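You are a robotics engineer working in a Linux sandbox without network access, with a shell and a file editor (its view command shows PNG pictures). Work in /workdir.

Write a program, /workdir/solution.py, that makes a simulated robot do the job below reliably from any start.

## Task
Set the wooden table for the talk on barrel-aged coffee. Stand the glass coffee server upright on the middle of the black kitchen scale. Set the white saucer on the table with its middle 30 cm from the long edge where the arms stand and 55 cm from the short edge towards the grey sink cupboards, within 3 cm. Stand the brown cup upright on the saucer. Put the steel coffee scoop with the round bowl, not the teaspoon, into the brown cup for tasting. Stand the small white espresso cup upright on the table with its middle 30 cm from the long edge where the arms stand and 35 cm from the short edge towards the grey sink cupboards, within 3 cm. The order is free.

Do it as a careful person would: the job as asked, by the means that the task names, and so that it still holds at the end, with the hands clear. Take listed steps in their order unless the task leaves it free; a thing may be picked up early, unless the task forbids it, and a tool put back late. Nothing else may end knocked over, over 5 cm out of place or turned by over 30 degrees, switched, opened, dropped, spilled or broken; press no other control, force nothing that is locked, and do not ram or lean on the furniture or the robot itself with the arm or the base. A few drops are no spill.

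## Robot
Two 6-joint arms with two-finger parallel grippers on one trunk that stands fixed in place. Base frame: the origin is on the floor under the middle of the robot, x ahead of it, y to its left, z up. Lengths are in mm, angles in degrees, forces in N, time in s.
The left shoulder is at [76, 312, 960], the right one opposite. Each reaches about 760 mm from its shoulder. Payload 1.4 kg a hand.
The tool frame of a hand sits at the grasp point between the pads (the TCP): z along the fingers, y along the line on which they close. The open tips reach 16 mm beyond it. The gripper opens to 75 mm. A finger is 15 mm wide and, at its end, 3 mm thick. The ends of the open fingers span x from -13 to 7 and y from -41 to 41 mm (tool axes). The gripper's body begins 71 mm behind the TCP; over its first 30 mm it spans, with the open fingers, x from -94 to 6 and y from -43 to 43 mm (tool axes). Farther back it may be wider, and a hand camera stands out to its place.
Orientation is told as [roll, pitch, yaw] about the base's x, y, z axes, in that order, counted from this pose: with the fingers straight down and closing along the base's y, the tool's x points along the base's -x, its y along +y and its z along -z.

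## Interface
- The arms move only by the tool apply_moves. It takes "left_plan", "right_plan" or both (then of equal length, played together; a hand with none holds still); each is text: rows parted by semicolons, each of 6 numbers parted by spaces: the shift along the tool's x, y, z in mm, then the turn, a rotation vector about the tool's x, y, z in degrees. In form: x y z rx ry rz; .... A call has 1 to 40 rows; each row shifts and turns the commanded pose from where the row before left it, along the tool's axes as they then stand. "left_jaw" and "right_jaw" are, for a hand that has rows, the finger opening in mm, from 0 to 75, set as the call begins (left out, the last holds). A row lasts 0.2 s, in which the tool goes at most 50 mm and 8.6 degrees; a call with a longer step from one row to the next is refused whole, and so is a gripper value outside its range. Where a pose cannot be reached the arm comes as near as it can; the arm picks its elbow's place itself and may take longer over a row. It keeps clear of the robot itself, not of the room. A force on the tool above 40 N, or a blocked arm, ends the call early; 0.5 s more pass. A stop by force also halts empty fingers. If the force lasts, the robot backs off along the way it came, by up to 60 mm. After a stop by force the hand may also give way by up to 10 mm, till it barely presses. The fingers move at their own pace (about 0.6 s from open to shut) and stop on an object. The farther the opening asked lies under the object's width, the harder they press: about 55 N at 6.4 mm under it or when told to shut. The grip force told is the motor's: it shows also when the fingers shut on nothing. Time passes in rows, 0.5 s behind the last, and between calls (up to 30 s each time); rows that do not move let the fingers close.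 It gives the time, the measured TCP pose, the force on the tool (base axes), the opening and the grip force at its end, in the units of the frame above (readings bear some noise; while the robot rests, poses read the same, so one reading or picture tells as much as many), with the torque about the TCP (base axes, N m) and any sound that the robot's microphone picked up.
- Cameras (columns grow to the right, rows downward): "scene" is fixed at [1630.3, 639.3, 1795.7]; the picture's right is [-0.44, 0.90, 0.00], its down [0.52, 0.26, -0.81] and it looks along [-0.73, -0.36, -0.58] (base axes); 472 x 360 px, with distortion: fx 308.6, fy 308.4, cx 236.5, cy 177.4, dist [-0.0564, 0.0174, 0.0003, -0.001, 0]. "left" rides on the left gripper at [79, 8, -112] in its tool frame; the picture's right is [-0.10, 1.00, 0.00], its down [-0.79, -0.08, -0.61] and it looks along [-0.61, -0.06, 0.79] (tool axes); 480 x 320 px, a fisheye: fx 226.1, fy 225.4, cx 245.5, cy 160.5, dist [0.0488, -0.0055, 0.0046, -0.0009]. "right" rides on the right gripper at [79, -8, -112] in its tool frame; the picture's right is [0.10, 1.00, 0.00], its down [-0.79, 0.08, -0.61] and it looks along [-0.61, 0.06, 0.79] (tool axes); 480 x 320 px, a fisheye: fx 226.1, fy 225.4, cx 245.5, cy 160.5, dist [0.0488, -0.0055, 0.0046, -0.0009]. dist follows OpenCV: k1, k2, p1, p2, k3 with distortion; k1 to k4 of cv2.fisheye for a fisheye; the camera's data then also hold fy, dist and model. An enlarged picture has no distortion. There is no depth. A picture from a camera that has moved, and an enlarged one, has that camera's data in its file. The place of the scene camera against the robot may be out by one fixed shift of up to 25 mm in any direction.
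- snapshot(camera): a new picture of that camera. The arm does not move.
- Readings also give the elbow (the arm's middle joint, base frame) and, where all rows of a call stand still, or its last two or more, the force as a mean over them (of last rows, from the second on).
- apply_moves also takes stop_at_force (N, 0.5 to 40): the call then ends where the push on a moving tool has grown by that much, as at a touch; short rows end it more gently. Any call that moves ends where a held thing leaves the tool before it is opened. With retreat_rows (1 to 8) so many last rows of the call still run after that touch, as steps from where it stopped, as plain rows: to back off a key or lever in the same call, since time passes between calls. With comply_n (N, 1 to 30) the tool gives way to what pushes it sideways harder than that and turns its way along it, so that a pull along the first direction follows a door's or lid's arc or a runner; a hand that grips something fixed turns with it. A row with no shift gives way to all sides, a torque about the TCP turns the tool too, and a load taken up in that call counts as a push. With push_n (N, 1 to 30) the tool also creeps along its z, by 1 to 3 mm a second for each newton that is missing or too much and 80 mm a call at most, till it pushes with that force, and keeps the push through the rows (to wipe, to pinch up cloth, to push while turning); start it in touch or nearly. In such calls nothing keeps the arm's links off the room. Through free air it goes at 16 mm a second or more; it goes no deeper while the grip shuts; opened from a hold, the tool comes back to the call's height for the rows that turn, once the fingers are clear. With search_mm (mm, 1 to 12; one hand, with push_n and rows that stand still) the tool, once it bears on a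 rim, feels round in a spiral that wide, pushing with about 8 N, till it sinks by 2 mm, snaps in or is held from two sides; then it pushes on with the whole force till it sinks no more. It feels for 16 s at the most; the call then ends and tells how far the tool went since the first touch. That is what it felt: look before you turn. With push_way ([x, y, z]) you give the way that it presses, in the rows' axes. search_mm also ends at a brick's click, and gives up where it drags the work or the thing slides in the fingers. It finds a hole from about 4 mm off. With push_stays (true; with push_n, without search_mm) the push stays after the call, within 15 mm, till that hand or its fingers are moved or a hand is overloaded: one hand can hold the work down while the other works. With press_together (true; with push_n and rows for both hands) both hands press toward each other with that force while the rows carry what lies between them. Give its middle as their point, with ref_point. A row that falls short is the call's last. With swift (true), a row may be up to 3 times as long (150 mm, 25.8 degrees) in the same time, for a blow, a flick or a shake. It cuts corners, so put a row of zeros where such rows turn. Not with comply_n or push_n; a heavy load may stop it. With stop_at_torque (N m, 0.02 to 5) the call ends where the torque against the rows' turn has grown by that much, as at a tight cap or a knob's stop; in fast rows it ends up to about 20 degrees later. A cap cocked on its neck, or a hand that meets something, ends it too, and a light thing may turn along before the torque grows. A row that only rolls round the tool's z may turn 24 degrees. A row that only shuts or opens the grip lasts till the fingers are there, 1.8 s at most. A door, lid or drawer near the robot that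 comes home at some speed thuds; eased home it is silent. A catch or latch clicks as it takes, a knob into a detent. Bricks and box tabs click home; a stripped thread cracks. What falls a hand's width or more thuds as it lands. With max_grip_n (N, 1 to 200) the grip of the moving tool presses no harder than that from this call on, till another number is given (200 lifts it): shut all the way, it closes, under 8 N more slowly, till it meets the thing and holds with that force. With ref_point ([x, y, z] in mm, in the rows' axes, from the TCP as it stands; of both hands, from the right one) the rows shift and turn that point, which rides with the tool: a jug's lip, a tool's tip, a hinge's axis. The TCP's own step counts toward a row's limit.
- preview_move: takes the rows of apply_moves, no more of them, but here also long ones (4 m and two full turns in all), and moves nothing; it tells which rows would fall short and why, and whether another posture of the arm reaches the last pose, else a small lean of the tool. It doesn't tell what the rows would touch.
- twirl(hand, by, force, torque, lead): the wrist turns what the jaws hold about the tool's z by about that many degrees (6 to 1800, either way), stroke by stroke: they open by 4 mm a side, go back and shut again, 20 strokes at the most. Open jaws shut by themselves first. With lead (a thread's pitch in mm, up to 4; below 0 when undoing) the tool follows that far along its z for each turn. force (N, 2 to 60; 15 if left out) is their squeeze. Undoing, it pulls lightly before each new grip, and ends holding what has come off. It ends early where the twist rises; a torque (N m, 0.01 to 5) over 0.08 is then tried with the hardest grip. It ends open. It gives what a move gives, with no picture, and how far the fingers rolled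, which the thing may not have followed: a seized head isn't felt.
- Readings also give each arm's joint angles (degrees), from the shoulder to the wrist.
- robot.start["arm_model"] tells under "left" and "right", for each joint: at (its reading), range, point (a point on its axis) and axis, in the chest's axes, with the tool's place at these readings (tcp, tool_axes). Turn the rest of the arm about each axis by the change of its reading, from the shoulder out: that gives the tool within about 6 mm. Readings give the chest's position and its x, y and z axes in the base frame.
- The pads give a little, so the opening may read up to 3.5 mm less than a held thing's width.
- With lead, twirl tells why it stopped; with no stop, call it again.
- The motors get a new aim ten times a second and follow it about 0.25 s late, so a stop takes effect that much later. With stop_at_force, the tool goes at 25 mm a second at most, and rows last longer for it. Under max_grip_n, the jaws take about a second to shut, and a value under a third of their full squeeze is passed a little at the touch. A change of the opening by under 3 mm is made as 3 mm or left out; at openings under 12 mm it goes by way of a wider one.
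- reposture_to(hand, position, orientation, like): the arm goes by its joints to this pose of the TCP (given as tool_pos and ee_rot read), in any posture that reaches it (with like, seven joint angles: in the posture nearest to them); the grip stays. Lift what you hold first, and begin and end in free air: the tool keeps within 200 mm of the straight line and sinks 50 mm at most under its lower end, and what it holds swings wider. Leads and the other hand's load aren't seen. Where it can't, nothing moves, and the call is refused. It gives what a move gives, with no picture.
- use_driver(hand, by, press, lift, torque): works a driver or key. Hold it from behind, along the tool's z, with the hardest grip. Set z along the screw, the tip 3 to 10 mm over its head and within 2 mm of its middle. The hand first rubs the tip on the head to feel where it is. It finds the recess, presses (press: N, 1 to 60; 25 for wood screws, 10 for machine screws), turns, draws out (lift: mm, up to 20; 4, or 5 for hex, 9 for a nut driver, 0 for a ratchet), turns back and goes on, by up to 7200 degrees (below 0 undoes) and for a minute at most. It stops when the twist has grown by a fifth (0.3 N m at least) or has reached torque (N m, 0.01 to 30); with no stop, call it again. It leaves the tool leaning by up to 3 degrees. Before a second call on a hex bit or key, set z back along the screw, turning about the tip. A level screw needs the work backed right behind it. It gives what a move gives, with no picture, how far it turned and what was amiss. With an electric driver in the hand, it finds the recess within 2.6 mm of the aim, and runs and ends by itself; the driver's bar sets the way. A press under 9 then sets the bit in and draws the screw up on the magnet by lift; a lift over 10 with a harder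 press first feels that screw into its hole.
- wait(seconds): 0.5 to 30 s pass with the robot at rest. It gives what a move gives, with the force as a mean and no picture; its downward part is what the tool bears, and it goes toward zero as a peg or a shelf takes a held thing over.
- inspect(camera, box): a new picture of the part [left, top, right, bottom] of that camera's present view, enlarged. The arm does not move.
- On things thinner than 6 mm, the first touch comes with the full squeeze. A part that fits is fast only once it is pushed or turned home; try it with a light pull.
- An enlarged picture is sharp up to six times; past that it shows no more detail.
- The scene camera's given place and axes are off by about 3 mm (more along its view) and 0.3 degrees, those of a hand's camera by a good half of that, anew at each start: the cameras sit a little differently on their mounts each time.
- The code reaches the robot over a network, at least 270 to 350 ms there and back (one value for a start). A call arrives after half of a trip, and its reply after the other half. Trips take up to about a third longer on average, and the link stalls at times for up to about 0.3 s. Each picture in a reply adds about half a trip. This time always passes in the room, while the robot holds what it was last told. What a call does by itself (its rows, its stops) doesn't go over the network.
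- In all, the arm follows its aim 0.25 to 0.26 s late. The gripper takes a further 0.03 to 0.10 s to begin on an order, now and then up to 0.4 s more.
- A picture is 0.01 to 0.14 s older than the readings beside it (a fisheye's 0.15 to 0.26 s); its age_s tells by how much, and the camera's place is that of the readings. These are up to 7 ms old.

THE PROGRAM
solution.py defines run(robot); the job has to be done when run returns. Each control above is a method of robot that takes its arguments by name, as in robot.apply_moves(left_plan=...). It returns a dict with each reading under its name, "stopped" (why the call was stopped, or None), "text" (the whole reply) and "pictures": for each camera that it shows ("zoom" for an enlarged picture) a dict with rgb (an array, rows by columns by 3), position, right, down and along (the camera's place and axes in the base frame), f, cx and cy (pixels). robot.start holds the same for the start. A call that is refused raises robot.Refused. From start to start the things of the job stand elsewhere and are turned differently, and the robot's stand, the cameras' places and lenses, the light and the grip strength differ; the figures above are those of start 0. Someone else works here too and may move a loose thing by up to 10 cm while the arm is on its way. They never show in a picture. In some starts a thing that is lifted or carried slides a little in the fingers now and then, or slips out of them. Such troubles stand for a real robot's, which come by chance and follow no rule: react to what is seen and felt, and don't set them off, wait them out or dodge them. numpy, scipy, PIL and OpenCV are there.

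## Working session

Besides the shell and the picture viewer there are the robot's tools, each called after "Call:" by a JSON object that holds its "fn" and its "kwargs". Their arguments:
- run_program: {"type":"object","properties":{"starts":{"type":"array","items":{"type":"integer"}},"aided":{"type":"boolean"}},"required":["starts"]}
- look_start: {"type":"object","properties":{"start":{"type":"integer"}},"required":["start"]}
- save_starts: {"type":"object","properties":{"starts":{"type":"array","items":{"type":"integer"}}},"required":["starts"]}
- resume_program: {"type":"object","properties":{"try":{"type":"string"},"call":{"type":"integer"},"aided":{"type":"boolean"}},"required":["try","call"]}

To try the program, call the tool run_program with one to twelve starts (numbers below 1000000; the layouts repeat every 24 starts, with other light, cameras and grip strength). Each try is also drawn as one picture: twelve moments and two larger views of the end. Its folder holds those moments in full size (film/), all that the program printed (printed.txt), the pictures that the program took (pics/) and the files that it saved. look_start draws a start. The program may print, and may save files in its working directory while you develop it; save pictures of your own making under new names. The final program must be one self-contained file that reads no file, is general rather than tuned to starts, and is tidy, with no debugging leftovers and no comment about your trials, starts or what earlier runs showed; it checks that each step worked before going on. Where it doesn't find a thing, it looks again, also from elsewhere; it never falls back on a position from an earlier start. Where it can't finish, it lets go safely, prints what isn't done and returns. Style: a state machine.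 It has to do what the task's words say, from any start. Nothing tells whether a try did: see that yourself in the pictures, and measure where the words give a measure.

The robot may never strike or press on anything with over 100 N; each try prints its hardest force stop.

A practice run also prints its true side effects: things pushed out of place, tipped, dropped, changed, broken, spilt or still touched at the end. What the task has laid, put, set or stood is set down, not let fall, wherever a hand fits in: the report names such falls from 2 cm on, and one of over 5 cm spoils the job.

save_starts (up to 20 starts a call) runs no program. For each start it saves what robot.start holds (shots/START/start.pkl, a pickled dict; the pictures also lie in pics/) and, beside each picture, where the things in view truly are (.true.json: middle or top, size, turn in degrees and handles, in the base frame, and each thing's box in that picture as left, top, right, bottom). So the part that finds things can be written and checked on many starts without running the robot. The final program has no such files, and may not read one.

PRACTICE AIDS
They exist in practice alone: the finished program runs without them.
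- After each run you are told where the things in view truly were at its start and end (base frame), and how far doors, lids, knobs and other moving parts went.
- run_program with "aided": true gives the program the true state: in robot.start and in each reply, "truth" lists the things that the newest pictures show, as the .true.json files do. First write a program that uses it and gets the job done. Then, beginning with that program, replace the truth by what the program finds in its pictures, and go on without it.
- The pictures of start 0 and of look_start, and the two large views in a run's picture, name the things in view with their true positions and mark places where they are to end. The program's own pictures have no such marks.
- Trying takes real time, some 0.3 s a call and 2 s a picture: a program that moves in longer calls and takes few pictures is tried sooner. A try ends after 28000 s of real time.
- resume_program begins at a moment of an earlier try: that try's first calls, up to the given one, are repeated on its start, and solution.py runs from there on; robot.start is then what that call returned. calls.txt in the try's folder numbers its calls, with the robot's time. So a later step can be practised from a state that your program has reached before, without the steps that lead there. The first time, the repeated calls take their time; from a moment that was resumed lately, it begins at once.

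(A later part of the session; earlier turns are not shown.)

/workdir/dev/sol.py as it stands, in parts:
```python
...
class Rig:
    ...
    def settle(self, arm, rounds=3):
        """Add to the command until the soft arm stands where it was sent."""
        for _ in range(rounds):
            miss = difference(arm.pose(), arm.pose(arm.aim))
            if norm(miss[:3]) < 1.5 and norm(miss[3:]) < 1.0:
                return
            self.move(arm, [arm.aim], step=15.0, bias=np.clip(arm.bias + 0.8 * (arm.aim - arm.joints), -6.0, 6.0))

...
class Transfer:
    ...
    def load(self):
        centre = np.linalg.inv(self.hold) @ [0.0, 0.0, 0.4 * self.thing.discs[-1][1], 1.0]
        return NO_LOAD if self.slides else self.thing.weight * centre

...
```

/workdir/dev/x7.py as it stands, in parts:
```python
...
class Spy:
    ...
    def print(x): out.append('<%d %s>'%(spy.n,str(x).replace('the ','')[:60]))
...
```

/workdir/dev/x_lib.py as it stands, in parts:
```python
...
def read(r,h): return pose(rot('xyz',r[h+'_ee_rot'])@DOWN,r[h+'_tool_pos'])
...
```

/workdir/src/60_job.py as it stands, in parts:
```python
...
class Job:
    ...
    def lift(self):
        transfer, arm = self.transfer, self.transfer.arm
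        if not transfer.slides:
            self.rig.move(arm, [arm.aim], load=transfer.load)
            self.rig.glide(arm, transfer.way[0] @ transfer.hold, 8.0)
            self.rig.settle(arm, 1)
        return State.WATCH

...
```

Call:
{"fn": "run_program", "kwargs": {"starts": [92,104,105,106,107,108,109,110,111,112,113,114], "aided": true}}

```text
start 92: the program ran to its end; ended at 480 s after 293 calls; force stops 0; side effects: none; picture: runs/039_start92/film.png
truly, at the start (base frame, mm): coffee server middle [500.0, 254.0, 960.0], turned -90.0 degrees; kitchen scale pan top [688.0, 423.0, 918.0], turned -90.0 degrees; saucer middle [665.0, 181.0, 910.0], turned 92.0 degrees; tasting table top [850.0, 75.0, 900.0], turned -90.0 degrees; coffee cup middle [482.0, 20.0, 929.0], turned 137.0 degrees; espresso cup middle [425.0, -219.0, 922.0], turned -160.0 degrees; coffee scoop middle [463.0, 453.0, 912.0], turned -52.0 degrees; server lid middle [500.0, 243.0, 1017.0], turned -90.0 degrees; kitchen scale tare button middle [584.0, 368.0, 919.0], slid to -0.0 (shut 0.0, open 2.0); kitchen scale middle [670.0, 423.0, 909.0], turned -90.0 degrees
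truly, at the end (base frame, mm): coffee server middle [689.0, 436.0, 978.0], turned -89.0 degrees; kitchen scale pan top [688.0, 423.0, 918.0], turned -90.0 degrees; saucer middle [651.0, 24.0, 910.0], turned 42.0 degrees; tasting table top [850.0, 75.0, 900.0], turned -90.0 degrees; coffee cup middle [667.0, 17.0, 935.0], turned 139.0 degrees; espresso cup middle [667.0, -170.0, 922.0], turned -158.0 degrees; coffee scoop middle [631.0, 7.0, 959.0], turned -155.0 degrees
truly, parts that move: kitchen scale tare button slides from 0 (shut) to 2 (open) mm: -0 at the start, -0 to -0 on the way, -0 at the end
LOOK[4, 4] esp/r141 ser/l11 sau/l92 bro/l65 <217 let_go: left arm cannot reach its aim> sco/l3 cpu 80

start 104: the program ran to its end; ended at 661 s after 379 calls; force stops 1, the hardest at 40 N; side effects: none; picture: runs/039_start104/film.png
truly, at the start (base frame, mm): coffee server middle [461.0, -3.0, 960.0], turned -3.0 degrees; kitchen scale pan top [616.0, 170.0, 918.0], turned -90.0 degrees; saucer middle [692.0, -104.0, 910.0], turned 69.0 degrees; tasting table top [850.0, -125.0, 900.0], turned -90.0 degrees; coffee cup middle [424.0, -167.0, 929.0], turned 138.0 degrees; espresso cup middle [415.0, -489.0, 922.0], turned -74.0 degrees; coffee scoop middle [379.0, 187.0, 912.0], turned 92.0 degrees; kitchen scale tare button middle [512.0, 115.0, 919.0], slid to -0.0 (shut 0.0, open 2.0); kitchen scale middle [598.0, 170.0, 909.0], turned -90.0 degrees; server lid middle [472.0, -4.0, 1017.0], turned -3.0 degrees
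truly, at the end (base frame, mm): coffee server middle [607.0, 174.0, 978.0], turned -8.0 degrees; kitchen scale pan top [616.0, 170.0, 918.0], turned -90.0 degrees; saucer middle [655.0, -174.0, 910.0], turned 40.0 degrees; tasting table top [850.0, -125.0, 900.0], turned -90.0 degrees; coffee cup middle [670.0, -178.0, 935.0], turned 139.0 degrees; espresso cup middle [652.0, -371.0, 922.0], turned -75.0 degrees; coffee scoop middle [625.0, -169.0, 961.0], turned 162.0 degrees
truly, parts that move: kitchen scale tare button slides from 0 (shut) to 2 (open) mm: -0 at the start, -0 to -0 on the way, -0 at the end
LOOK[4, 4] esp/r45 sau/r13 <93 server is not seen in its place> LOOK[8, 8] ser/r7 <153 server has slipped in fingers> <164 let_go: stopped in row 1 (right hand): force on tool passed > LOOK[11, 12] ser/r9 sau/l89 bro/r76 sco/l9 cpu 94

start 105: the program ran to its end; ended at 644 s after 373 calls; force stops 0; side effects: none; picture: runs/039_start105/film.png
truly, at the start (base frame, mm): coffee server middle [488.0, 115.0, 960.0], turned -136.0 degrees; kitchen scale pan top [688.0, 315.0, 918.0], turned -90.0 degrees; saucer middle [756.0, 116.0, 910.0], turned -28.0 degrees; tasting table top [850.0, -25.0, 900.0], turned -90.0 degrees; coffee cup middle [430.0, -96.0, 929.0], turned -142.0 degrees; espresso cup middle [576.0, -259.0, 922.0], turned -66.0 degrees; coffee scoop middle [426.0, 283.0, 912.0], turned 2.0 degrees; server lid middle [480.0, 107.0, 1017.0], turned -136.0 degrees; kitchen scale middle [670.0, 315.0, 909.0], turned -90.0 degrees
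truly, at the end (base frame, mm): coffee server middle [693.0, 303.0, 978.0], turned 106.0 degrees; saucer middle [649.0, -77.0, 910.0], turned -87.0 degrees; tasting table top [850.0, -25.0, 900.0], turned -90.0 degrees; coffee cup middle [662.0, -68.0, 935.0], turned -143.0 degrees; espresso cup middle [653.0, -268.0, 922.0], turned -58.0 degrees; coffee scoop middle [624.0, -61.0, 959.0], turned 158.0 degrees
truly, parts that move: kitchen scale tare button slides from 0 (shut) to 2 (open) mm: -0 at the start, -0 to -0 on the way, -0 at the end
LOOK[4, 4] esp/r69 ser*/l6 ser/l19 sau/l2 bro/r142 sco/l2 <296 carry: stopped in row 3 (left hand): held thing left tool; c> LOOK[8, 8] sco/r10 cpu 89

start 106: the program ran to its end; ended at 473 s after 293 calls; force stops 0; side effects: none; picture: runs/039_start106/film.png
truly, at the start (base frame, mm): coffee server middle [426.0, 101.0, 960.0], turned -90.0 degrees; kitchen scale pan top [614.0, 270.0, 918.0], turned -90.0 degrees; saucer middle [729.0, 95.0, 910.0], turned -93.0 degrees; tasting table top [850.0, -25.0, 900.0], turned -90.0 degrees; coffee cup middle [421.0, -132.0, 929.0], turned -176.0 degrees; espresso cup middle [500.0, -401.0, 922.0], turned -91.0 degrees; coffee scoop middle [425.0, 363.0, 912.0], turned 64.0 degrees; server lid middle [426.0, 90.0, 1017.0], turned -90.0 degrees; kitchen scale middle [596.0, 270.0, 909.0], turned -90.0 degrees
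truly, at the end (base frame, mm): coffee server middle [625.0, 284.0, 978.0], turned -106.0 degrees; kitchen scale pan top [614.0, 270.0, 918.0], turned -90.0 degrees; saucer middle [648.0, -72.0, 910.0], turned -137.0 degrees; tasting table top [850.0, -25.0, 900.0], turned -90.0 degrees; coffee cup middle [670.0, -69.0, 935.0], turned -180.0 degrees; espresso cup middle [659.0, -267.0, 922.0], turned -91.0 degrees; coffee scoop middle [628.0, -80.0, 959.0], turned -163.0 degrees
truly, parts that move: kitchen scale tare button slides from 0 (shut) to 2 (open) mm: -0 at the start, -0 to -0 on the way, -0 at the end
LOOK[4, 4] esp/r93 ser/l11 sau/l3 bro/r179 sco/l2 cpu 93

start 107: the program ran to its end; ended at 806 s after 457 calls; force stops 0; side effects: none; picture: runs/039_start107/film.png
truly, at the start (base frame, mm): coffee server middle [381.0, 456.0, 960.0], turned -44.0 degrees; kitchen scale pan top [638.0, 596.0, 918.0], turned -90.0 degrees; saucer middle [753.0, 339.0, 910.0], turned 16.0 degrees; tasting table top [800.0, 225.0, 900.0], turned -90.0 degrees; coffee cup middle [402.0, 254.0, 929.0], turned -107.0 degrees; espresso cup middle [352.0, -45.0, 922.0], turned 135.0 degrees; coffee scoop middle [384.0, 699.0, 912.0], turned 33.0 degrees; server lid middle [389.0, 448.0, 1017.0], turned -44.0 degrees
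truly, at the end (base frame, mm): coffee server middle [626.0, 602.0, 978.0], turned -48.0 degrees; saucer middle [602.0, 177.0, 910.0], turned 26.0 degrees; tasting table top [800.0, 225.0, 900.0], turned -90.0 degrees; coffee cup middle [610.0, 188.0, 935.0], turned -115.0 degrees; espresso cup middle [612.0, -30.0, 922.0], turned 127.0 degrees; coffee scoop middle [582.0, 155.0, 959.0], turned -142.0 degrees
truly, parts that move: kitchen scale tare button slides from 0 (shut) to 2 (open) mm: -0 at the start, -0 to -0 on the way, -0 at the end
LOOK[4, 4] esp/r201 sau/l9 bro/l105 ser/l11 sco*/l5 sco/l0 <328 brown cup is not seen in its place> LOOK[8, 7] sco/l0 LOOK[12, 11] cpu 147

start 108: the program ran to its end; ended at 468 s after 296 calls; force stops 0; side effects: none; picture: runs/039_start108/film.png
truly, at the start (base frame, mm): coffee server middle [433.0, 293.0, 960.0], turned 166.0 degrees; kitchen scale pan top [625.0, 470.0, 918.0], turned -90.0 degrees; saucer middle [647.0, 234.0, 910.0], turned 137.0 degrees; tasting table top [850.0, 175.0, 900.0], turned -90.0 degrees; coffee cup middle [457.0, 13.0, 929.0], turned 25.0 degrees; espresso cup middle [416.0, -203.0, 922.0], turned -116.0 degrees; coffee scoop middle [390.0, 478.0, 912.0], turned -121.0 degrees; server lid middle [422.0, 296.0, 1017.0], turned 166.0 degrees; kitchen scale tare button middle [521.0, 415.0, 919.0], slid to -0.0 (shut 0.0, open 2.0); kitchen scale middle [607.0, 470.0, 909.0], turned -90.0 degrees
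truly, at the end (base frame, mm): coffee server middle [629.0, 453.0, 978.0], turned 105.0 degrees; kitchen scale pan top [625.0, 470.0, 918.0], turned -90.0 degrees; saucer middle [643.0, 121.0, 910.0], turned 122.0 degrees; tasting table top [850.0, 175.0, 900.0], turned -90.0 degrees; coffee cup middle [631.0, 119.0, 935.0], turned 25.0 degrees; espresso cup middle [660.0, -70.0, 922.0], turned -121.0 degrees; coffee scoop middle [614.0, 115.0, 959.0], turned -166.0 degrees
truly, parts that move: kitchen scale tare button slides from 0 (shut) to 2 (open) mm: -0 at the start, -0 to -0 on the way, -0 at the end
LOOK[4, 4] esp/r58 ser*/l5 ser/l19 sau/l93 bro/l160 sco/l10 cpu 70

start 109: the program ran to its end; ended at 532 s after 306 calls; force stops 0; side effects: none; picture: runs/039_start109/film.png
truly, at the start (base frame, mm): coffee server middle [496.0, 257.0, 960.0], turned 14.0 degrees; kitchen scale pan top [722.0, 470.0, 918.0], turned -90.0 degrees; saucer middle [726.0, 275.0, 910.0], turned 179.0 degrees; tasting table top [850.0, 175.0, 900.0], turned -90.0 degrees; coffee cup middle [440.0, 92.0, 929.0], turned 72.0 degrees; espresso cup middle [638.0, -149.0, 922.0], turned -125.0 degrees; coffee scoop middle [403.0, 510.0, 912.0], turned 137.0 degrees; server lid middle [507.0, 260.0, 1017.0], turned 14.0 degrees; kitchen scale tare button middle [618.0, 415.0, 919.0], slid to -0.0 (shut 0.0, open 2.0); kitchen scale middle [704.0, 470.0, 909.0], turned -90.0 degrees
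truly, at the end (base frame, mm): coffee server middle [715.0, 465.0, 978.0], turned 46.0 degrees; kitchen scale pan top [722.0, 470.0, 918.0], turned -90.0 degrees; saucer middle [654.0, 122.0, 910.0], turned 108.0 degrees; tasting table top [850.0, 175.0, 900.0], turned -90.0 degrees; coffee cup middle [662.0, 112.0, 935.0], turned 100.0 degrees; espresso cup middle [664.0, -67.0, 922.0], turned -120.0 degrees; coffee scoop middle [636.0, 144.0, 959.0], turned 148.0 degrees
truly, parts that move: kitchen scale tare button slides from 0 (shut) to 2 (open) mm: -0 at the start, -0 to -0 on the way, -0 at the end
LOOK[4, 4] esp/r28 ser/l19 sau/l2 bro/l123 <182 carry: stopped in row 5 (left hand): held thing left tool; c> LOOK[8, 8] bro/l111 sco/l10 cpu 84

start 110: the program ran to its end; ended at 797 s after 464 calls; force stops 0; side effects: none; picture: runs/039_start110/film.png
truly, at the start (base frame, mm): coffee server middle [493.0, 76.0, 960.0], turned -147.0 degrees; kitchen scale pan top [738.0, 259.0, 918.0], turned -90.0 degrees; saucer middle [783.0, -17.0, 910.0], turned 96.0 degrees; tasting table top [900.0, -75.0, 900.0], turned -90.0 degrees; coffee cup middle [531.0, -97.0, 929.0], turned 10.0 degrees; espresso cup middle [516.0, -232.0, 922.0], turned 86.0 degrees; coffee scoop middle [455.0, 288.0, 912.0], turned -101.0 degrees; server lid middle [484.0, 70.0, 1017.0], turned -147.0 degrees; kitchen scale tare button middle [634.0, 204.0, 919.0], slid to -0.0 (shut 0.0, open 2.0); kitchen scale middle [720.0, 259.0, 909.0], turned -90.0 degrees
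truly, at the end (base frame, mm): coffee server middle [725.0, 271.0, 978.0], turned -54.0 degrees; saucer middle [701.0, -128.0, 910.0], turned 133.0 degrees; tasting table top [900.0, -75.0, 900.0], turned -90.0 degrees; coffee cup middle [692.0, -123.0, 935.0], turned 11.0 degrees; espresso cup middle [703.0, -334.0, 922.0], turned 75.0 degrees; coffee scoop middle [675.0, -131.0, 960.0], turned -170.0 degrees
truly, parts that move: kitchen scale tare button slides from 0 (shut) to 2 (open) mm: -0 at the start, -0 to -0 on the way, -0 at the end
LOOK[4, 3] esp/r136 ser/l9 <106 server has slipped in fingers> LOOK[7, 6] ser/l13 sau*/l89 sau/r5 <265 saucer has slipped in fingers> LOOK[8, 8] sau/r3 bro/r197 sco/l2 cpu 121

start 111: the program ran to its end; ended at 498 s after 329 calls; force stops 0; side effects: none; picture: runs/039_start111/film.png
truly, at the start (base frame, mm): coffee server middle [370.0, 268.0, 960.0], turned -29.0 degrees; kitchen scale pan top [610.0, 420.0, 918.0], turned -90.0 degrees; saucer middle [683.0, 179.0, 910.0], turned 0.0 degrees; tasting table top [800.0, 125.0, 900.0], turned -90.0 degrees; coffee cup middle [391.0, 53.0, 929.0], turned 139.0 degrees; espresso cup middle [362.0, -257.0, 922.0], turned 108.0 degrees; coffee scoop middle [371.0, 502.0, 912.0], turned -120.0 degrees; server lid middle [380.0, 263.0, 1017.0], turned -29.0 degrees; kitchen scale tare button middle [506.0, 365.0, 919.0], slid to -0.0 (shut 0.0, open 2.0); kitchen scale middle [592.0, 420.0, 909.0], turned -90.0 degrees
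truly, at the end (base frame, mm): coffee server middle [599.0, 428.0, 978.0], turned -44.0 degrees; kitchen scale pan top [610.0, 420.0, 918.0], turned -90.0 degrees; saucer middle [605.0, 74.0, 910.0], turned -52.0 degrees; tasting table top [800.0, 125.0, 900.0], turned -90.0 degrees; coffee cup middle [614.0, 65.0, 935.0], turned 138.0 degrees; espresso cup middle [606.0, -136.0, 922.0], turned 98.0 degrees; coffee scoop middle [573.0, 71.0, 959.0], turned 178.0 degrees
truly, parts that move: kitchen scale tare button slides from 0 (shut) to 2 (open) mm: -0 at the start, -0 to -0 on the way, -0 at the end
LOOK[4, 4] esp/r134 ser/l11 sau/l94 bro/l165 sco/l10 cpu 91

start 112: the program ran to its end; ended at 499 s after 321 calls; force stops 0; side effects: none; picture: runs/039_start112/film.png
truly, at the start (base frame, mm): coffee server middle [451.0, -11.0, 960.0], turned 170.0 degrees; kitchen scale pan top [688.0, 186.0, 918.0], turned -90.0 degrees; saucer middle [750.0, -55.0, 910.0], turned 16.0 degrees; tasting table top [850.0, -25.0, 900.0], turned -90.0 degrees; coffee cup middle [401.0, -181.0, 929.0], turned -78.0 degrees; espresso cup middle [551.0, -317.0, 922.0], turned -46.0 degrees; coffee scoop middle [411.0, 189.0, 912.0], turned -141.0 degrees; kitchen scale tare button middle [584.0, 131.0, 919.0], slid to -0.0 (shut 0.0, open 2.0); server lid middle [440.0, -9.0, 1017.0], turned 170.0 degrees; kitchen scale middle [670.0, 186.0, 909.0], turned -90.0 degrees
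truly, at the end (base frame, mm): coffee server middle [681.0, 176.0, 978.0], turned 63.0 degrees; kitchen scale pan top [688.0, 186.0, 918.0], turned -90.0 degrees; saucer middle [650.0, -83.0, 910.0], turned -6.0 degrees; tasting table top [850.0, -25.0, 900.0], turned -90.0 degrees; coffee cup middle [655.0, -73.0, 935.0], turned -80.0 degrees; espresso cup middle [644.0, -269.0, 922.0], turned -56.0 degrees; coffee scoop middle [634.0, -65.0, 959.0], turned 147.0 degrees
truly, parts that move: kitchen scale tare button slides from 0 (shut) to 2 (open) mm: -0 at the start, -0 to -0 on the way, -0 at the end
LOOK[3, 4] esp/r57 ser*/r19 ser/l19 sau/r0 bro/r34 sco/r9 cpu 71

start 113: the program ran to its end; ended at 944 s after 569 calls; force stops 0; side effects: none; picture: runs/039_start113/film.png
truly, at the start (base frame, mm): coffee server middle [450.0, 421.0, 960.0], turned -90.0 degrees; kitchen scale pan top [638.0, 590.0, 918.0], turned -90.0 degrees; saucer middle [746.0, 347.0, 910.0], turned 37.0 degrees; tasting table top [800.0, 225.0, 900.0], turned -90.0 degrees; coffee cup middle [395.0, 207.0, 929.0], turned -69.0 degrees; espresso cup middle [345.0, 4.0, 922.0], turned -74.0 degrees; coffee scoop middle [390.0, 576.0, 912.0], turned 46.0 degrees; server lid middle [450.0, 410.0, 1017.0], turned -90.0 degrees; kitchen scale tare button middle [534.0, 535.0, 919.0], slid to -0.0 (shut 0.0, open 2.0)
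truly, at the end (base frame, mm): coffee server middle [632.0, 601.0, 978.0], turned -32.0 degrees; saucer middle [604.0, 175.0, 910.0], turned 38.0 degrees; tasting table top [800.0, 225.0, 900.0], turned -90.0 degrees; coffee cup middle [606.0, 182.0, 935.0], turned -73.0 degrees; espresso cup middle [605.0, -17.0, 922.0], turned -74.0 degrees; coffee scoop middle [587.0, 148.0, 959.0], turned -141.0 degrees; kitchen scale tare button middle [534.0, 535.0, 919.0], slid to -0.0 (shut 0.0, open 2.0)
truly, parts that move: kitchen scale tare button slides from 0 (shut) to 2 (open) mm: -0 at the start, -0 to -0 on the way, -0 at the end
LOOK[4, 4] esp/r3 ser*/l6 sau*/l9 sau/r12 bro/l69 ser*/l4 <272 grasp: server is not in fingers> LOOK[8, 8] ser/l11 <321 server has slipped in fingers> LOOK[12, 12] ser/l11 <375 server has slipped in fingers> LOOK[16, 16] ser/l11 sco*/l3 sco/l1 cpu 166

start 114: the program ran to its end; ended at 634 s after 422 calls; force stops 0; side effects: none; picture: runs/039_start114/film.png
truly, at the start (base frame, mm): coffee server middle [446.0, 307.0, 960.0], turned 175.0 degrees; kitchen scale pan top [638.0, 485.0, 918.0], turned -90.0 degrees; saucer middle [703.0, 217.0, 910.0], turned 108.0 degrees; tasting table top [800.0, 225.0, 900.0], turned -90.0 degrees; coffee cup middle [390.0, 151.0, 929.0], turned -31.0 degrees; espresso cup middle [349.0, -153.0, 922.0], turned 23.0 degrees; coffee scoop middle [458.0, 625.0, 912.0], turned 83.0 degrees; server lid middle [435.0, 308.0, 1017.0], turned 175.0 degrees
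truly, at the end (base frame, mm): coffee server middle [632.0, 496.0, 978.0], turned -58.0 degrees; kitchen scale pan top [638.0, 485.0, 918.0], turned -90.0 degrees; saucer middle [600.0, 174.0, 910.0], turned 85.0 degrees; tasting table top [800.0, 225.0, 900.0], turned -90.0 degrees; coffee cup middle [590.0, 177.0, 935.0], turned -28.0 degrees; espresso cup middle [596.0, -31.0, 922.0], turned 25.0 degrees; coffee scoop middle [570.0, 156.0, 961.0], turned -155.0 degrees
truly, parts that move: kitchen scale tare button slides from 0 (shut) to 2 (open) mm: -0 at the start, -0 to -0 on the way, -0 at the end
LOOK[4, 4] esp/r9 ser*/l6 ser/l11 sau/l90 bro/l8 sco*/l5 <284 scoop is not before hand> LOOK[8, 7] sco*/l4 sco/l9 cpu 120
```

```bash
cd /workdir/dev; cat tl.py; python3 - <<'EOF'
import pickle,numpy as np,re
np.set_printoptions(suppress=True,linewidth=200)
L=pickle.load(open('/workdir/runs/039_start104/log.pkl','rb'))
for e in L:
    if 140<=e['n']<=170:
        t=e['truth'].get('coffee server',{});s=e['truth'].get('kitchen scale',{})
        f=re.findall(r'right_wrist_force: (\[.*?\])',e.get('text',''))
        a=e['arms']['right']
        print(e['n'],e['state'],e['call'][:5],t.get('centre'),t.get('yaw'),t.get('tilt'),f,a['tool'][:3,3].round(),a['gap'],e['poses']['server'][:3,3].round(),(e.get('stopped') or '')[:200])
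print(L[150]['plan']['goal'][:3,3],L[160]['plan']['goal'][:3,3],L[150]['poses']['scale'][:3,3])
L=pickle.load(open('/workdir/runs/039_start92/log.pkl','rb'))
for e in L:
    if 213<=e['n']<=220:
        a=e['arms']['left'];print(e['n'],e['state'],a['joints'].round(1),a['aim'].round(1),a['bias'].round(1),[l for l in e.get('text','').split('\n') if 'reach' in l])
EOF
```

```text
from show import *
KEY={'saucer':('saucer',0,0),'brown cup':('coffee cup',-13,180),'espresso cup':('espresso cup',-10,180),'server':('coffee server',-11.2,180),'scoop':('coffee scoop',-53.5,0),'scale':('kitchen scale pan',-18,90)}
def tp(e,name):
    n,off,dy=KEY[name];t=e['truth'].get(n)
    if t is None or e['table'] is None: return None
    c=t.get('centre',t.get('top'));tc=np.array(e['truth']['tasting table']['top'][:2])-[500,600]
    return shift(*(np.array(c[:2])-tc+e['table'][0]),c[2]-900)@turn('z',t['yaw']+dy)@shift(off)
if __name__=='__main__':
    L=pickle.load(open(f'/workdir/runs/{sys.argv[1]}/log.pkl','rb'));last=None;prev={}
    for k,e in enumerate(L):
        key=(e['state'],e['thing']);s=''
        for name in KEY:
            T=tp(e,name);P=e['poses'][name]
            if T is None: continue
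            d=None if P is None else np.r_[T[:2,3]-P[:2,3],wrap(heading(T[:2,0])-heading(P[:2,0])) if name!='saucer' else 0]
            txt=f"{name[:3]}({T[0,3]:.0f},{T[1,3]:.0f},{T[2,3]:.0f}|{heading(T[:2,0]):.0f})"+('None' if d is None else 'e[%.0f %.0f %.0f z%.0f]'%(*d,P[2,3]))
            sig=np.r_[T[:3,3],(999,999,999) if P is None else P[:3,3]]
            if name not in prev or abs(sig-prev[name]).max()>2.5: s+=' '+txt;prev[name]=sig
        if s or (key!=last and e['state'] in('approach','look_around','recover')) or e.get('stopped'): print(e['n'],'%.0f'%(e['clock'] or 0),*key,e['hand'] or '',s,(e.get('stopped') or '')[:40])
        last=key
140 grasp apply [461.0, -3.0, 960.0] -3.0 0 ['[-3.0, -3.2, -0.4]'] [373. -49.  87.] 25.8 [473. -15.  -0.] 
141 grasp apply [461.0, -3.0, 960.0] -3.0 0 ['[0.4, -1.4, 1.7]'] [394. -13.  66.] 25.8 [473. -15.  -0.] 
142 grasp apply [461.0, -3.0, 960.0] -3.0 0 ['[-1.3, -2.0, 0.0]'] [395.  -8.  72.] 25.8 [473. -15.  -0.] 
143 grasp inspe [461.0, -3.0, 960.0] -3.0 0 [] [395.  -8.  71.] 25.8 [473. -15.  -0.] 
144 grasp snaps [461.0, -3.0, 960.0] -3.0 0 [] [395.  -8.  71.] 25.8 [473. -15.  -0.] 
145 grasp apply [461.0, -3.0, 960.0] -3.0 0 ['[-0.5, -0.9, 0.4]'] [395.  -8.  71.] 25.8 [473. -15.  -0.] 
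146 grasp apply [461.0, -3.0, 960.0] -3.0 0 ['[-1.7, -1.4, 1.0]'] [395.  -8.  70.] 10.9 [473. -15.  -0.] 
147 lift apply [461.0, -3.0, 960.0] -3.0 0 ['[-3.4, -2.5, -5.8]'] [395.  -8.  70.] 10.9 [474. -10.   3.] 
148 lift apply [460.0, -6.0, 961.0] -6.0 2 ['[-0.3, -1.4, -9.0]'] [396.  -7.  72.] 10.9 [474. -10.   3.] 
149 lift apply [456.0, -8.0, 968.0] -7.0 2 ['[0.4, 0.7, -9.0]'] [395.  -6.  76.] 10.9 [474. -10.   3.] 
150 watch snaps [456.0, -8.0, 968.0] -7.0 2 [] [393.  -8.  84.] 10.9 [471. -16.  16.] 
151 watch inspe [456.0, -8.0, 968.0] -7.0 2 [] [393.  -8.  84.] 10.9 [471. -16.  16.] 
152 watch apply [457.0, -8.0, 970.0] -7.0 2 ['[-1.1, -1.2, -9.9]'] [393.  -8.  84.] 10.9 [471. -16.  16.] 
153 carry apply [493.0, 26.0, 983.0] 0.0 37 ['[-4.9, -3.6, -6.8]'] [393.  -8.  85.] 10.9 [471. -16.  16.] 
154 lift apply [493.0, 26.0, 983.0] 0.0 38 ['[-5.0, -3.6, -7.0]'] [437.  21. 127.] 9.9 [519.  14.  64.] 
155 lift apply [496.0, 28.0, 983.0] 1.0 37 ['[-1.4, -0.8, -1.7]'] [437.  21. 126.] 9.9 [519.  14.  64.] 
156 lift apply [500.0, 31.0, 982.0] 1.0 36 ['[-1.1, -0.6, 1.4]'] [440.  22. 126.] 9.9 [519.  14.  64.] 
157 watch apply [500.0, 31.0, 982.0] 1.0 36 ['[-2.7, -2.2, 2.5]'] [443.  25. 124.] 9.9 [526.  20.  63.] 
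158 carry apply [491.0, 23.0, 978.0] 3.0 28 ['[5.8, 3.1, -0.5]'] [443.  25. 123.] 9.9 [526.  20.  63.] 
159 watch apply [488.0, 19.0, 976.0] 3.0 24 ['[5.9, 3.5, -1.2]'] [429.  13. 112.] 9.9 [515.   8.  55.] 
160 watch apply [487.0, 18.0, 975.0] 2.0 23 ['[3.7, 3.6, -0.6]'] [424.   8. 108.] 9.9 [515.   8.  55.] 
161 set_down apply [483.0, 17.0, 974.0] 1.0 20 ['[-1.8, -1.9, 1.7]'] [423.   8. 107.] 9.9 [515.   8.  55.] 
162 set_down apply [464.0, 7.0, 962.0] -12.0 3 ['[-1.6, -2.0, 7.2]'] [418.   8. 101.] 9.9 [515.   8.  55.] 
163 let_go apply [463.0, 5.0, 960.0] -13.0 0 ['[-1.4, -2.2, -1.6]'] [399.   8.  78.] 10.4 [490.  -5.   0.] stopped in row 1 (right hand): the force on the tool passed its limit at 40 N (the readings are from after the stop); the commanded pose is now the measured one
164 let_go repos [463.0, 5.0, 960.0] -13.0 0 ['[1.1, 0.0, 0.7]'] [392.   2.  52.] 26.3 [490.  -5.   0.] 
165 let_go apply [463.0, 5.0, 960.0] -13.0 0 ['[1.2, 0.1, 0.4]'] [392.   3.  52.] 26.3 [490.  -5.   0.] 
166 let_go apply [463.0, 5.0, 960.0] -13.0 0 ['[-0.1, -0.4, 0.0]'] [392.   3.  52.] 26.3 [490.  -5.   0.] 
167 let_go apply [463.0, 5.0, 960.0] -13.0 0 ['[0.5, 0.5, -3.1]'] [392.   3.  52.] 26.3 [490.  -5.   0.] 
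168 let_go apply [463.0, 5.0, 960.0] -13.0 0 ['[3.7, 2.8, 0.5]'] [391.   2.  60.] 26.3 [490.  -5.   0.] 
169 back_off apply [463.0, 5.0, 960.0] -13.0 0 ['[1.5, 0.9, -0.5]'] [374. -33.  89.] 26.3 [490.  -5.   0.] 
170 park apply [463.0, 5.0, 960.0] -13.0 0 ['[2.4, -2.3, 4.3]'] [366. -38. 133.] 26.3 [490.  -5.   0.] 
[617.55363582 159.45308989  18.00003764] [489.55630318  -4.59837525   0.        ] [599.55374044 159.51363738   0.00003486]
213 set_down [-25.7  45.9 -36.6  27.3  22.1 -24.3] [-25.7  44.7 -26.6  18.1  22.3 -24.5] [ 0.1  0.7 -0.4  0.6  0.  -0.1] []
214 set_down [-25.7  45.1 -27.5  16.3  22.2 -24.6] [-25.7  44.7 -26.6  18.1  22.3 -24.5] [ 0.1  0.7 -0.4  0.6  0.  -0.1] []
215 adjust [-25.7  45.  -27.2  16.3  22.3 -24.9] [-25.7  44.7 -26.6  18.1  22.3 -24.5] [ 0.1  0.7 -0.4  0.6  0.  -0.1] []
216 let_go [-25.7  45.  -27.2  16.3  22.3 -24.9] [-25.7  44.7 -26.6  18.1  22.3 -24.5] [ 0.1  0.7 -0.4  0.6  0.  -0.1] ["left hand out of reach, approached as far as the arm can: row 1 (row 1: the arm can't take that pose from this posture; short by 0.0 mm and 3.0 degrees)"]
217 let_go [-25.8  45.  -27.2  16.2  22.3 -24.9] [-25.8  45.  -27.2  16.2  22.3 -24.9] [0. 0. 0. 0. 0. 0.] []
218 let_go [-25.8  45.  -27.2  16.2  22.3 -24.9] [-25.8  45.  -27.2  16.2  22.3 -24.9] [0. 0. 0. 0. 0. 0.] []
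219 let_go [-25.8  45.  -27.2  16.2  22.3 -24.9] [-25.8  45.  -27.2  16.2  22.3 -24.9] [0. 0. 0. 0. 0. 0.] []
220 let_go [-25.8  45.  -27.2  16.2  22.3 -24.9] [-25.8  45.1 -26.7  15.6  22.3 -24.9] [0. 0. 0. 0. 0. 0.] []
```

```bash
cd /workdir/dev; python3 tl.py 039_start113 | cut -c1-170 | grep -n "ser" | head -90
```

```text
1:6 0 unfold None   sau(762,343,10|37)None bro(415,190,29|111)None esp(363,-10,22|106)None ser(466,405,60|90)None sco(369,533,12|46)None sca(636,586,18|0)None 
2:12 16 look_around None   sau(761,338,10|37)None bro(414,186,29|111)None esp(362,-14,22|106)None ser(465,401,60|90)None sco(368,529,12|46)None sca(635,581,18|0)None 
3:37 104 approach espresso cup right  sau(761,338,10|37)e[2 -2 0 z-0] bro(414,186,29|111)e[1 -3 2 z-0] esp(362,-14,22|106)e[1 -2 -1 z-0] ser(465,401,60|90)e[1 -5 2 z-0] sco
19:83 163 approach server left  esp(622,-35,22|106)e[1 -1 -1 z-0] 
20:99 0 watch server left  ser(466,402,60|88)e[7 -3 0 z-1] 
21:100 181 carry server left  ser(439,375,62|91)e[-20 -30 3 z-1] 
22:101 0 watch server left  ser(439,375,62|91)e[2 -3 0 z1] 
23:104 185 let_go server left  ser(441,375,60|91)e[16 9 1 z0] 
24:117 209 approach saucer left  ser(439,375,60|92)e[1 -3 72 z0] 
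80:260 410 approach server left  bro(625,161,35|107)e[1 -4 -2 z6] 
82:304 504 approach server left  
83:319 519 lift server left  ser(446,374,61|94)e[10 -6 4 z-3] 
84:320 521 lift server left  ser(451,373,67|99)e[16 -7 9 z-3] 
85:321 522 lift server left  ser(451,374,78|99)e[16 -6 9 z-3] 
86:322 523 lift server left  ser(451,374,78|99)e[15 -2 9 z21] 
87:326 528 set_down server left  ser(452,375,65|99)e[15 -2 9 z21] 
88:328 532 let_go server left  ser(449,379,60|99)e[11 -0 9 z0] 
90:359 614 approach server left  ser(449,379,60|99)e[2 -3 3 z0] 
91:373 629 lift server left  ser(456,378,62|102)e[10 -7 4 z-1] 
92:374 631 lift server left  ser(462,379,68|106)e[16 -7 8 z-1] 
93:376 633 lift server left  ser(463,379,71|106)e[17 -2 10 z16] 
94:379 636 watch server left  ser(463,378,76|105)e[17 -4 9 z18] 
95:380 638 set_down server left  ser(463,378,65|105)e[17 -4 9 z18] 
96:382 642 let_go server left  ser(459,381,60|105)e[11 -2 9 z0] 
98:413 723 approach server left  ser(459,381,60|105)e[2 -4 2 z0] 
99:427 737 lift server left  ser(462,382,61|106)e[4 -6 1 z0] 
100:428 739 lift server left  ser(468,378,66|111)e[10 -10 6 z0] 
101:429 740 lift server left  ser(468,379,72|110)e[10 -9 5 z0] 
102:430 0 watch server left  ser(468,379,72|110)e[12 -4 7 z18] 
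103:433 745 carry server left  ser(545,387,82|118)e[89 4 15 z18] 
104:434 0 watch server left  ser(545,387,82|118)e[9 -1 7 z27] 
105:436 748 watch server left  ser(546,388,77|118)e[10 0 7 z27] 
106:437 750 carry server left  ser(633,405,80|128)e[97 17 17 z27] 
107:438 0 watch server left  ser(633,405,80|128)e[8 1 7 z26] 
108:440 753 watch server left  ser(632,403,76|128)e[7 -1 7 z26] 
109:441 755 carry server left  ser(697,437,96|138)e[72 33 17 z26] 
110:442 0 watch server left  ser(697,437,96|138)e[7 1 7 z43] 
111:444 758 watch server left  ser(696,437,93|138)e[6 1 7 z43] 
112:445 760 carry server left  ser(692,520,95|146)e[2 84 15 z43] 
113:446 0 watch server left  ser(692,520,95|146)e[7 -0 6 z43] 
114:448 763 watch server left  ser(690,522,90|146)e[5 2 6 z43] 
115:449 765 carry server left  ser(658,587,84|149)e[-26 66 9 z43] 
116:450 0 watch server left  ser(658,587,84|149)e[8 1 6 z33] 
117:452 768 watch server left  ser(658,587,91|149)e[8 1 6 z33] 
118:453 771 set_down server left  ser(659,587,82|149)e[9 1 6 z33] 
119:455 776 let_go server left  ser(656,586,78|148)e[5 2 6 z18] 
120:468 796 approach scoop left  ser(656,586,78|148)e[2 -5 1 z18] 
```

```bash
cd /workdir; python3 - <<'EOF'
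p='src/60_job.py';s=open(p).read()
old='''        if not transfer.slides:
            self.rig.settle(transfer.arm, 2 if arrived else 1)
'''
new='''        if not (transfer.slides or transfer.returning):
            self.rig.settle(transfer.arm, 2 if arrived else 1)
'''
assert old in s;s=s.replace(old,new)
open(p,'w').write(s)
EOF
awk 'length>120{print FILENAME":"FNR": "length": "$0}' src/*.py; python3 -m pyflakes --version; python3 -m flake8 --version
```

```text
src/10_arm.py:36: 121:     slope = np.arctan2(FOREARM_RISE, FOREARM) - np.arctan2(up - UPPER_ARM * np.cos(lean), out - UPPER_ARM * np.sin(lean))
src/10_arm.py:42: 122:     finger = np.array([(x, gap / 2 + y, z) for xs, thickness, z in (((-8.0, 7.0), 3.5, 17.0), ((-90.0, 7.0), 24.0, -58.0),
src/50_plan.py:66: 121:     return fingers, np.concatenate([rest, carry_balls(elbow, FOREARM_BALLS), carry_balls(shoulder, UPPER_ARM_BALLS)], -2)
src/50_plan.py:264: 125:             options += [(costs.flat[k], arm, *np.unravel_index(k, costs.shape)) for k in order if np.isfinite(costs.flat[k])]
src/50_plan.py:318: 136:     costs = shortfall(room.min(1), min(5.0, room[0, 0] - 1.0), 40.0) + abs(skew) / 100.0 - 5.0 * reached.reshape(len(poses), -1).mean(1)
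src/50_plan.py:322: 127:                       + shortfall(arm_clearance(arm, path, 0.0, others).min(1), 8.0, 40.0) for arm, path in zip(arms, joints)])
src/60_job.py:103: 129:         return norm(thing.place - self.goal_point(thing)[:2]) < (12.0 if thing is self.cup else 15.0) * (1.6 if settled else 1.0)
src/60_job.py:161: 125:         legs = [route(arm, start, end, opening, self.scene.obstacles()) for start, end in ((arm.aim, high), (high, posture))]
python3.13: No module named pyflakes
python3.13: No module named flake8
```

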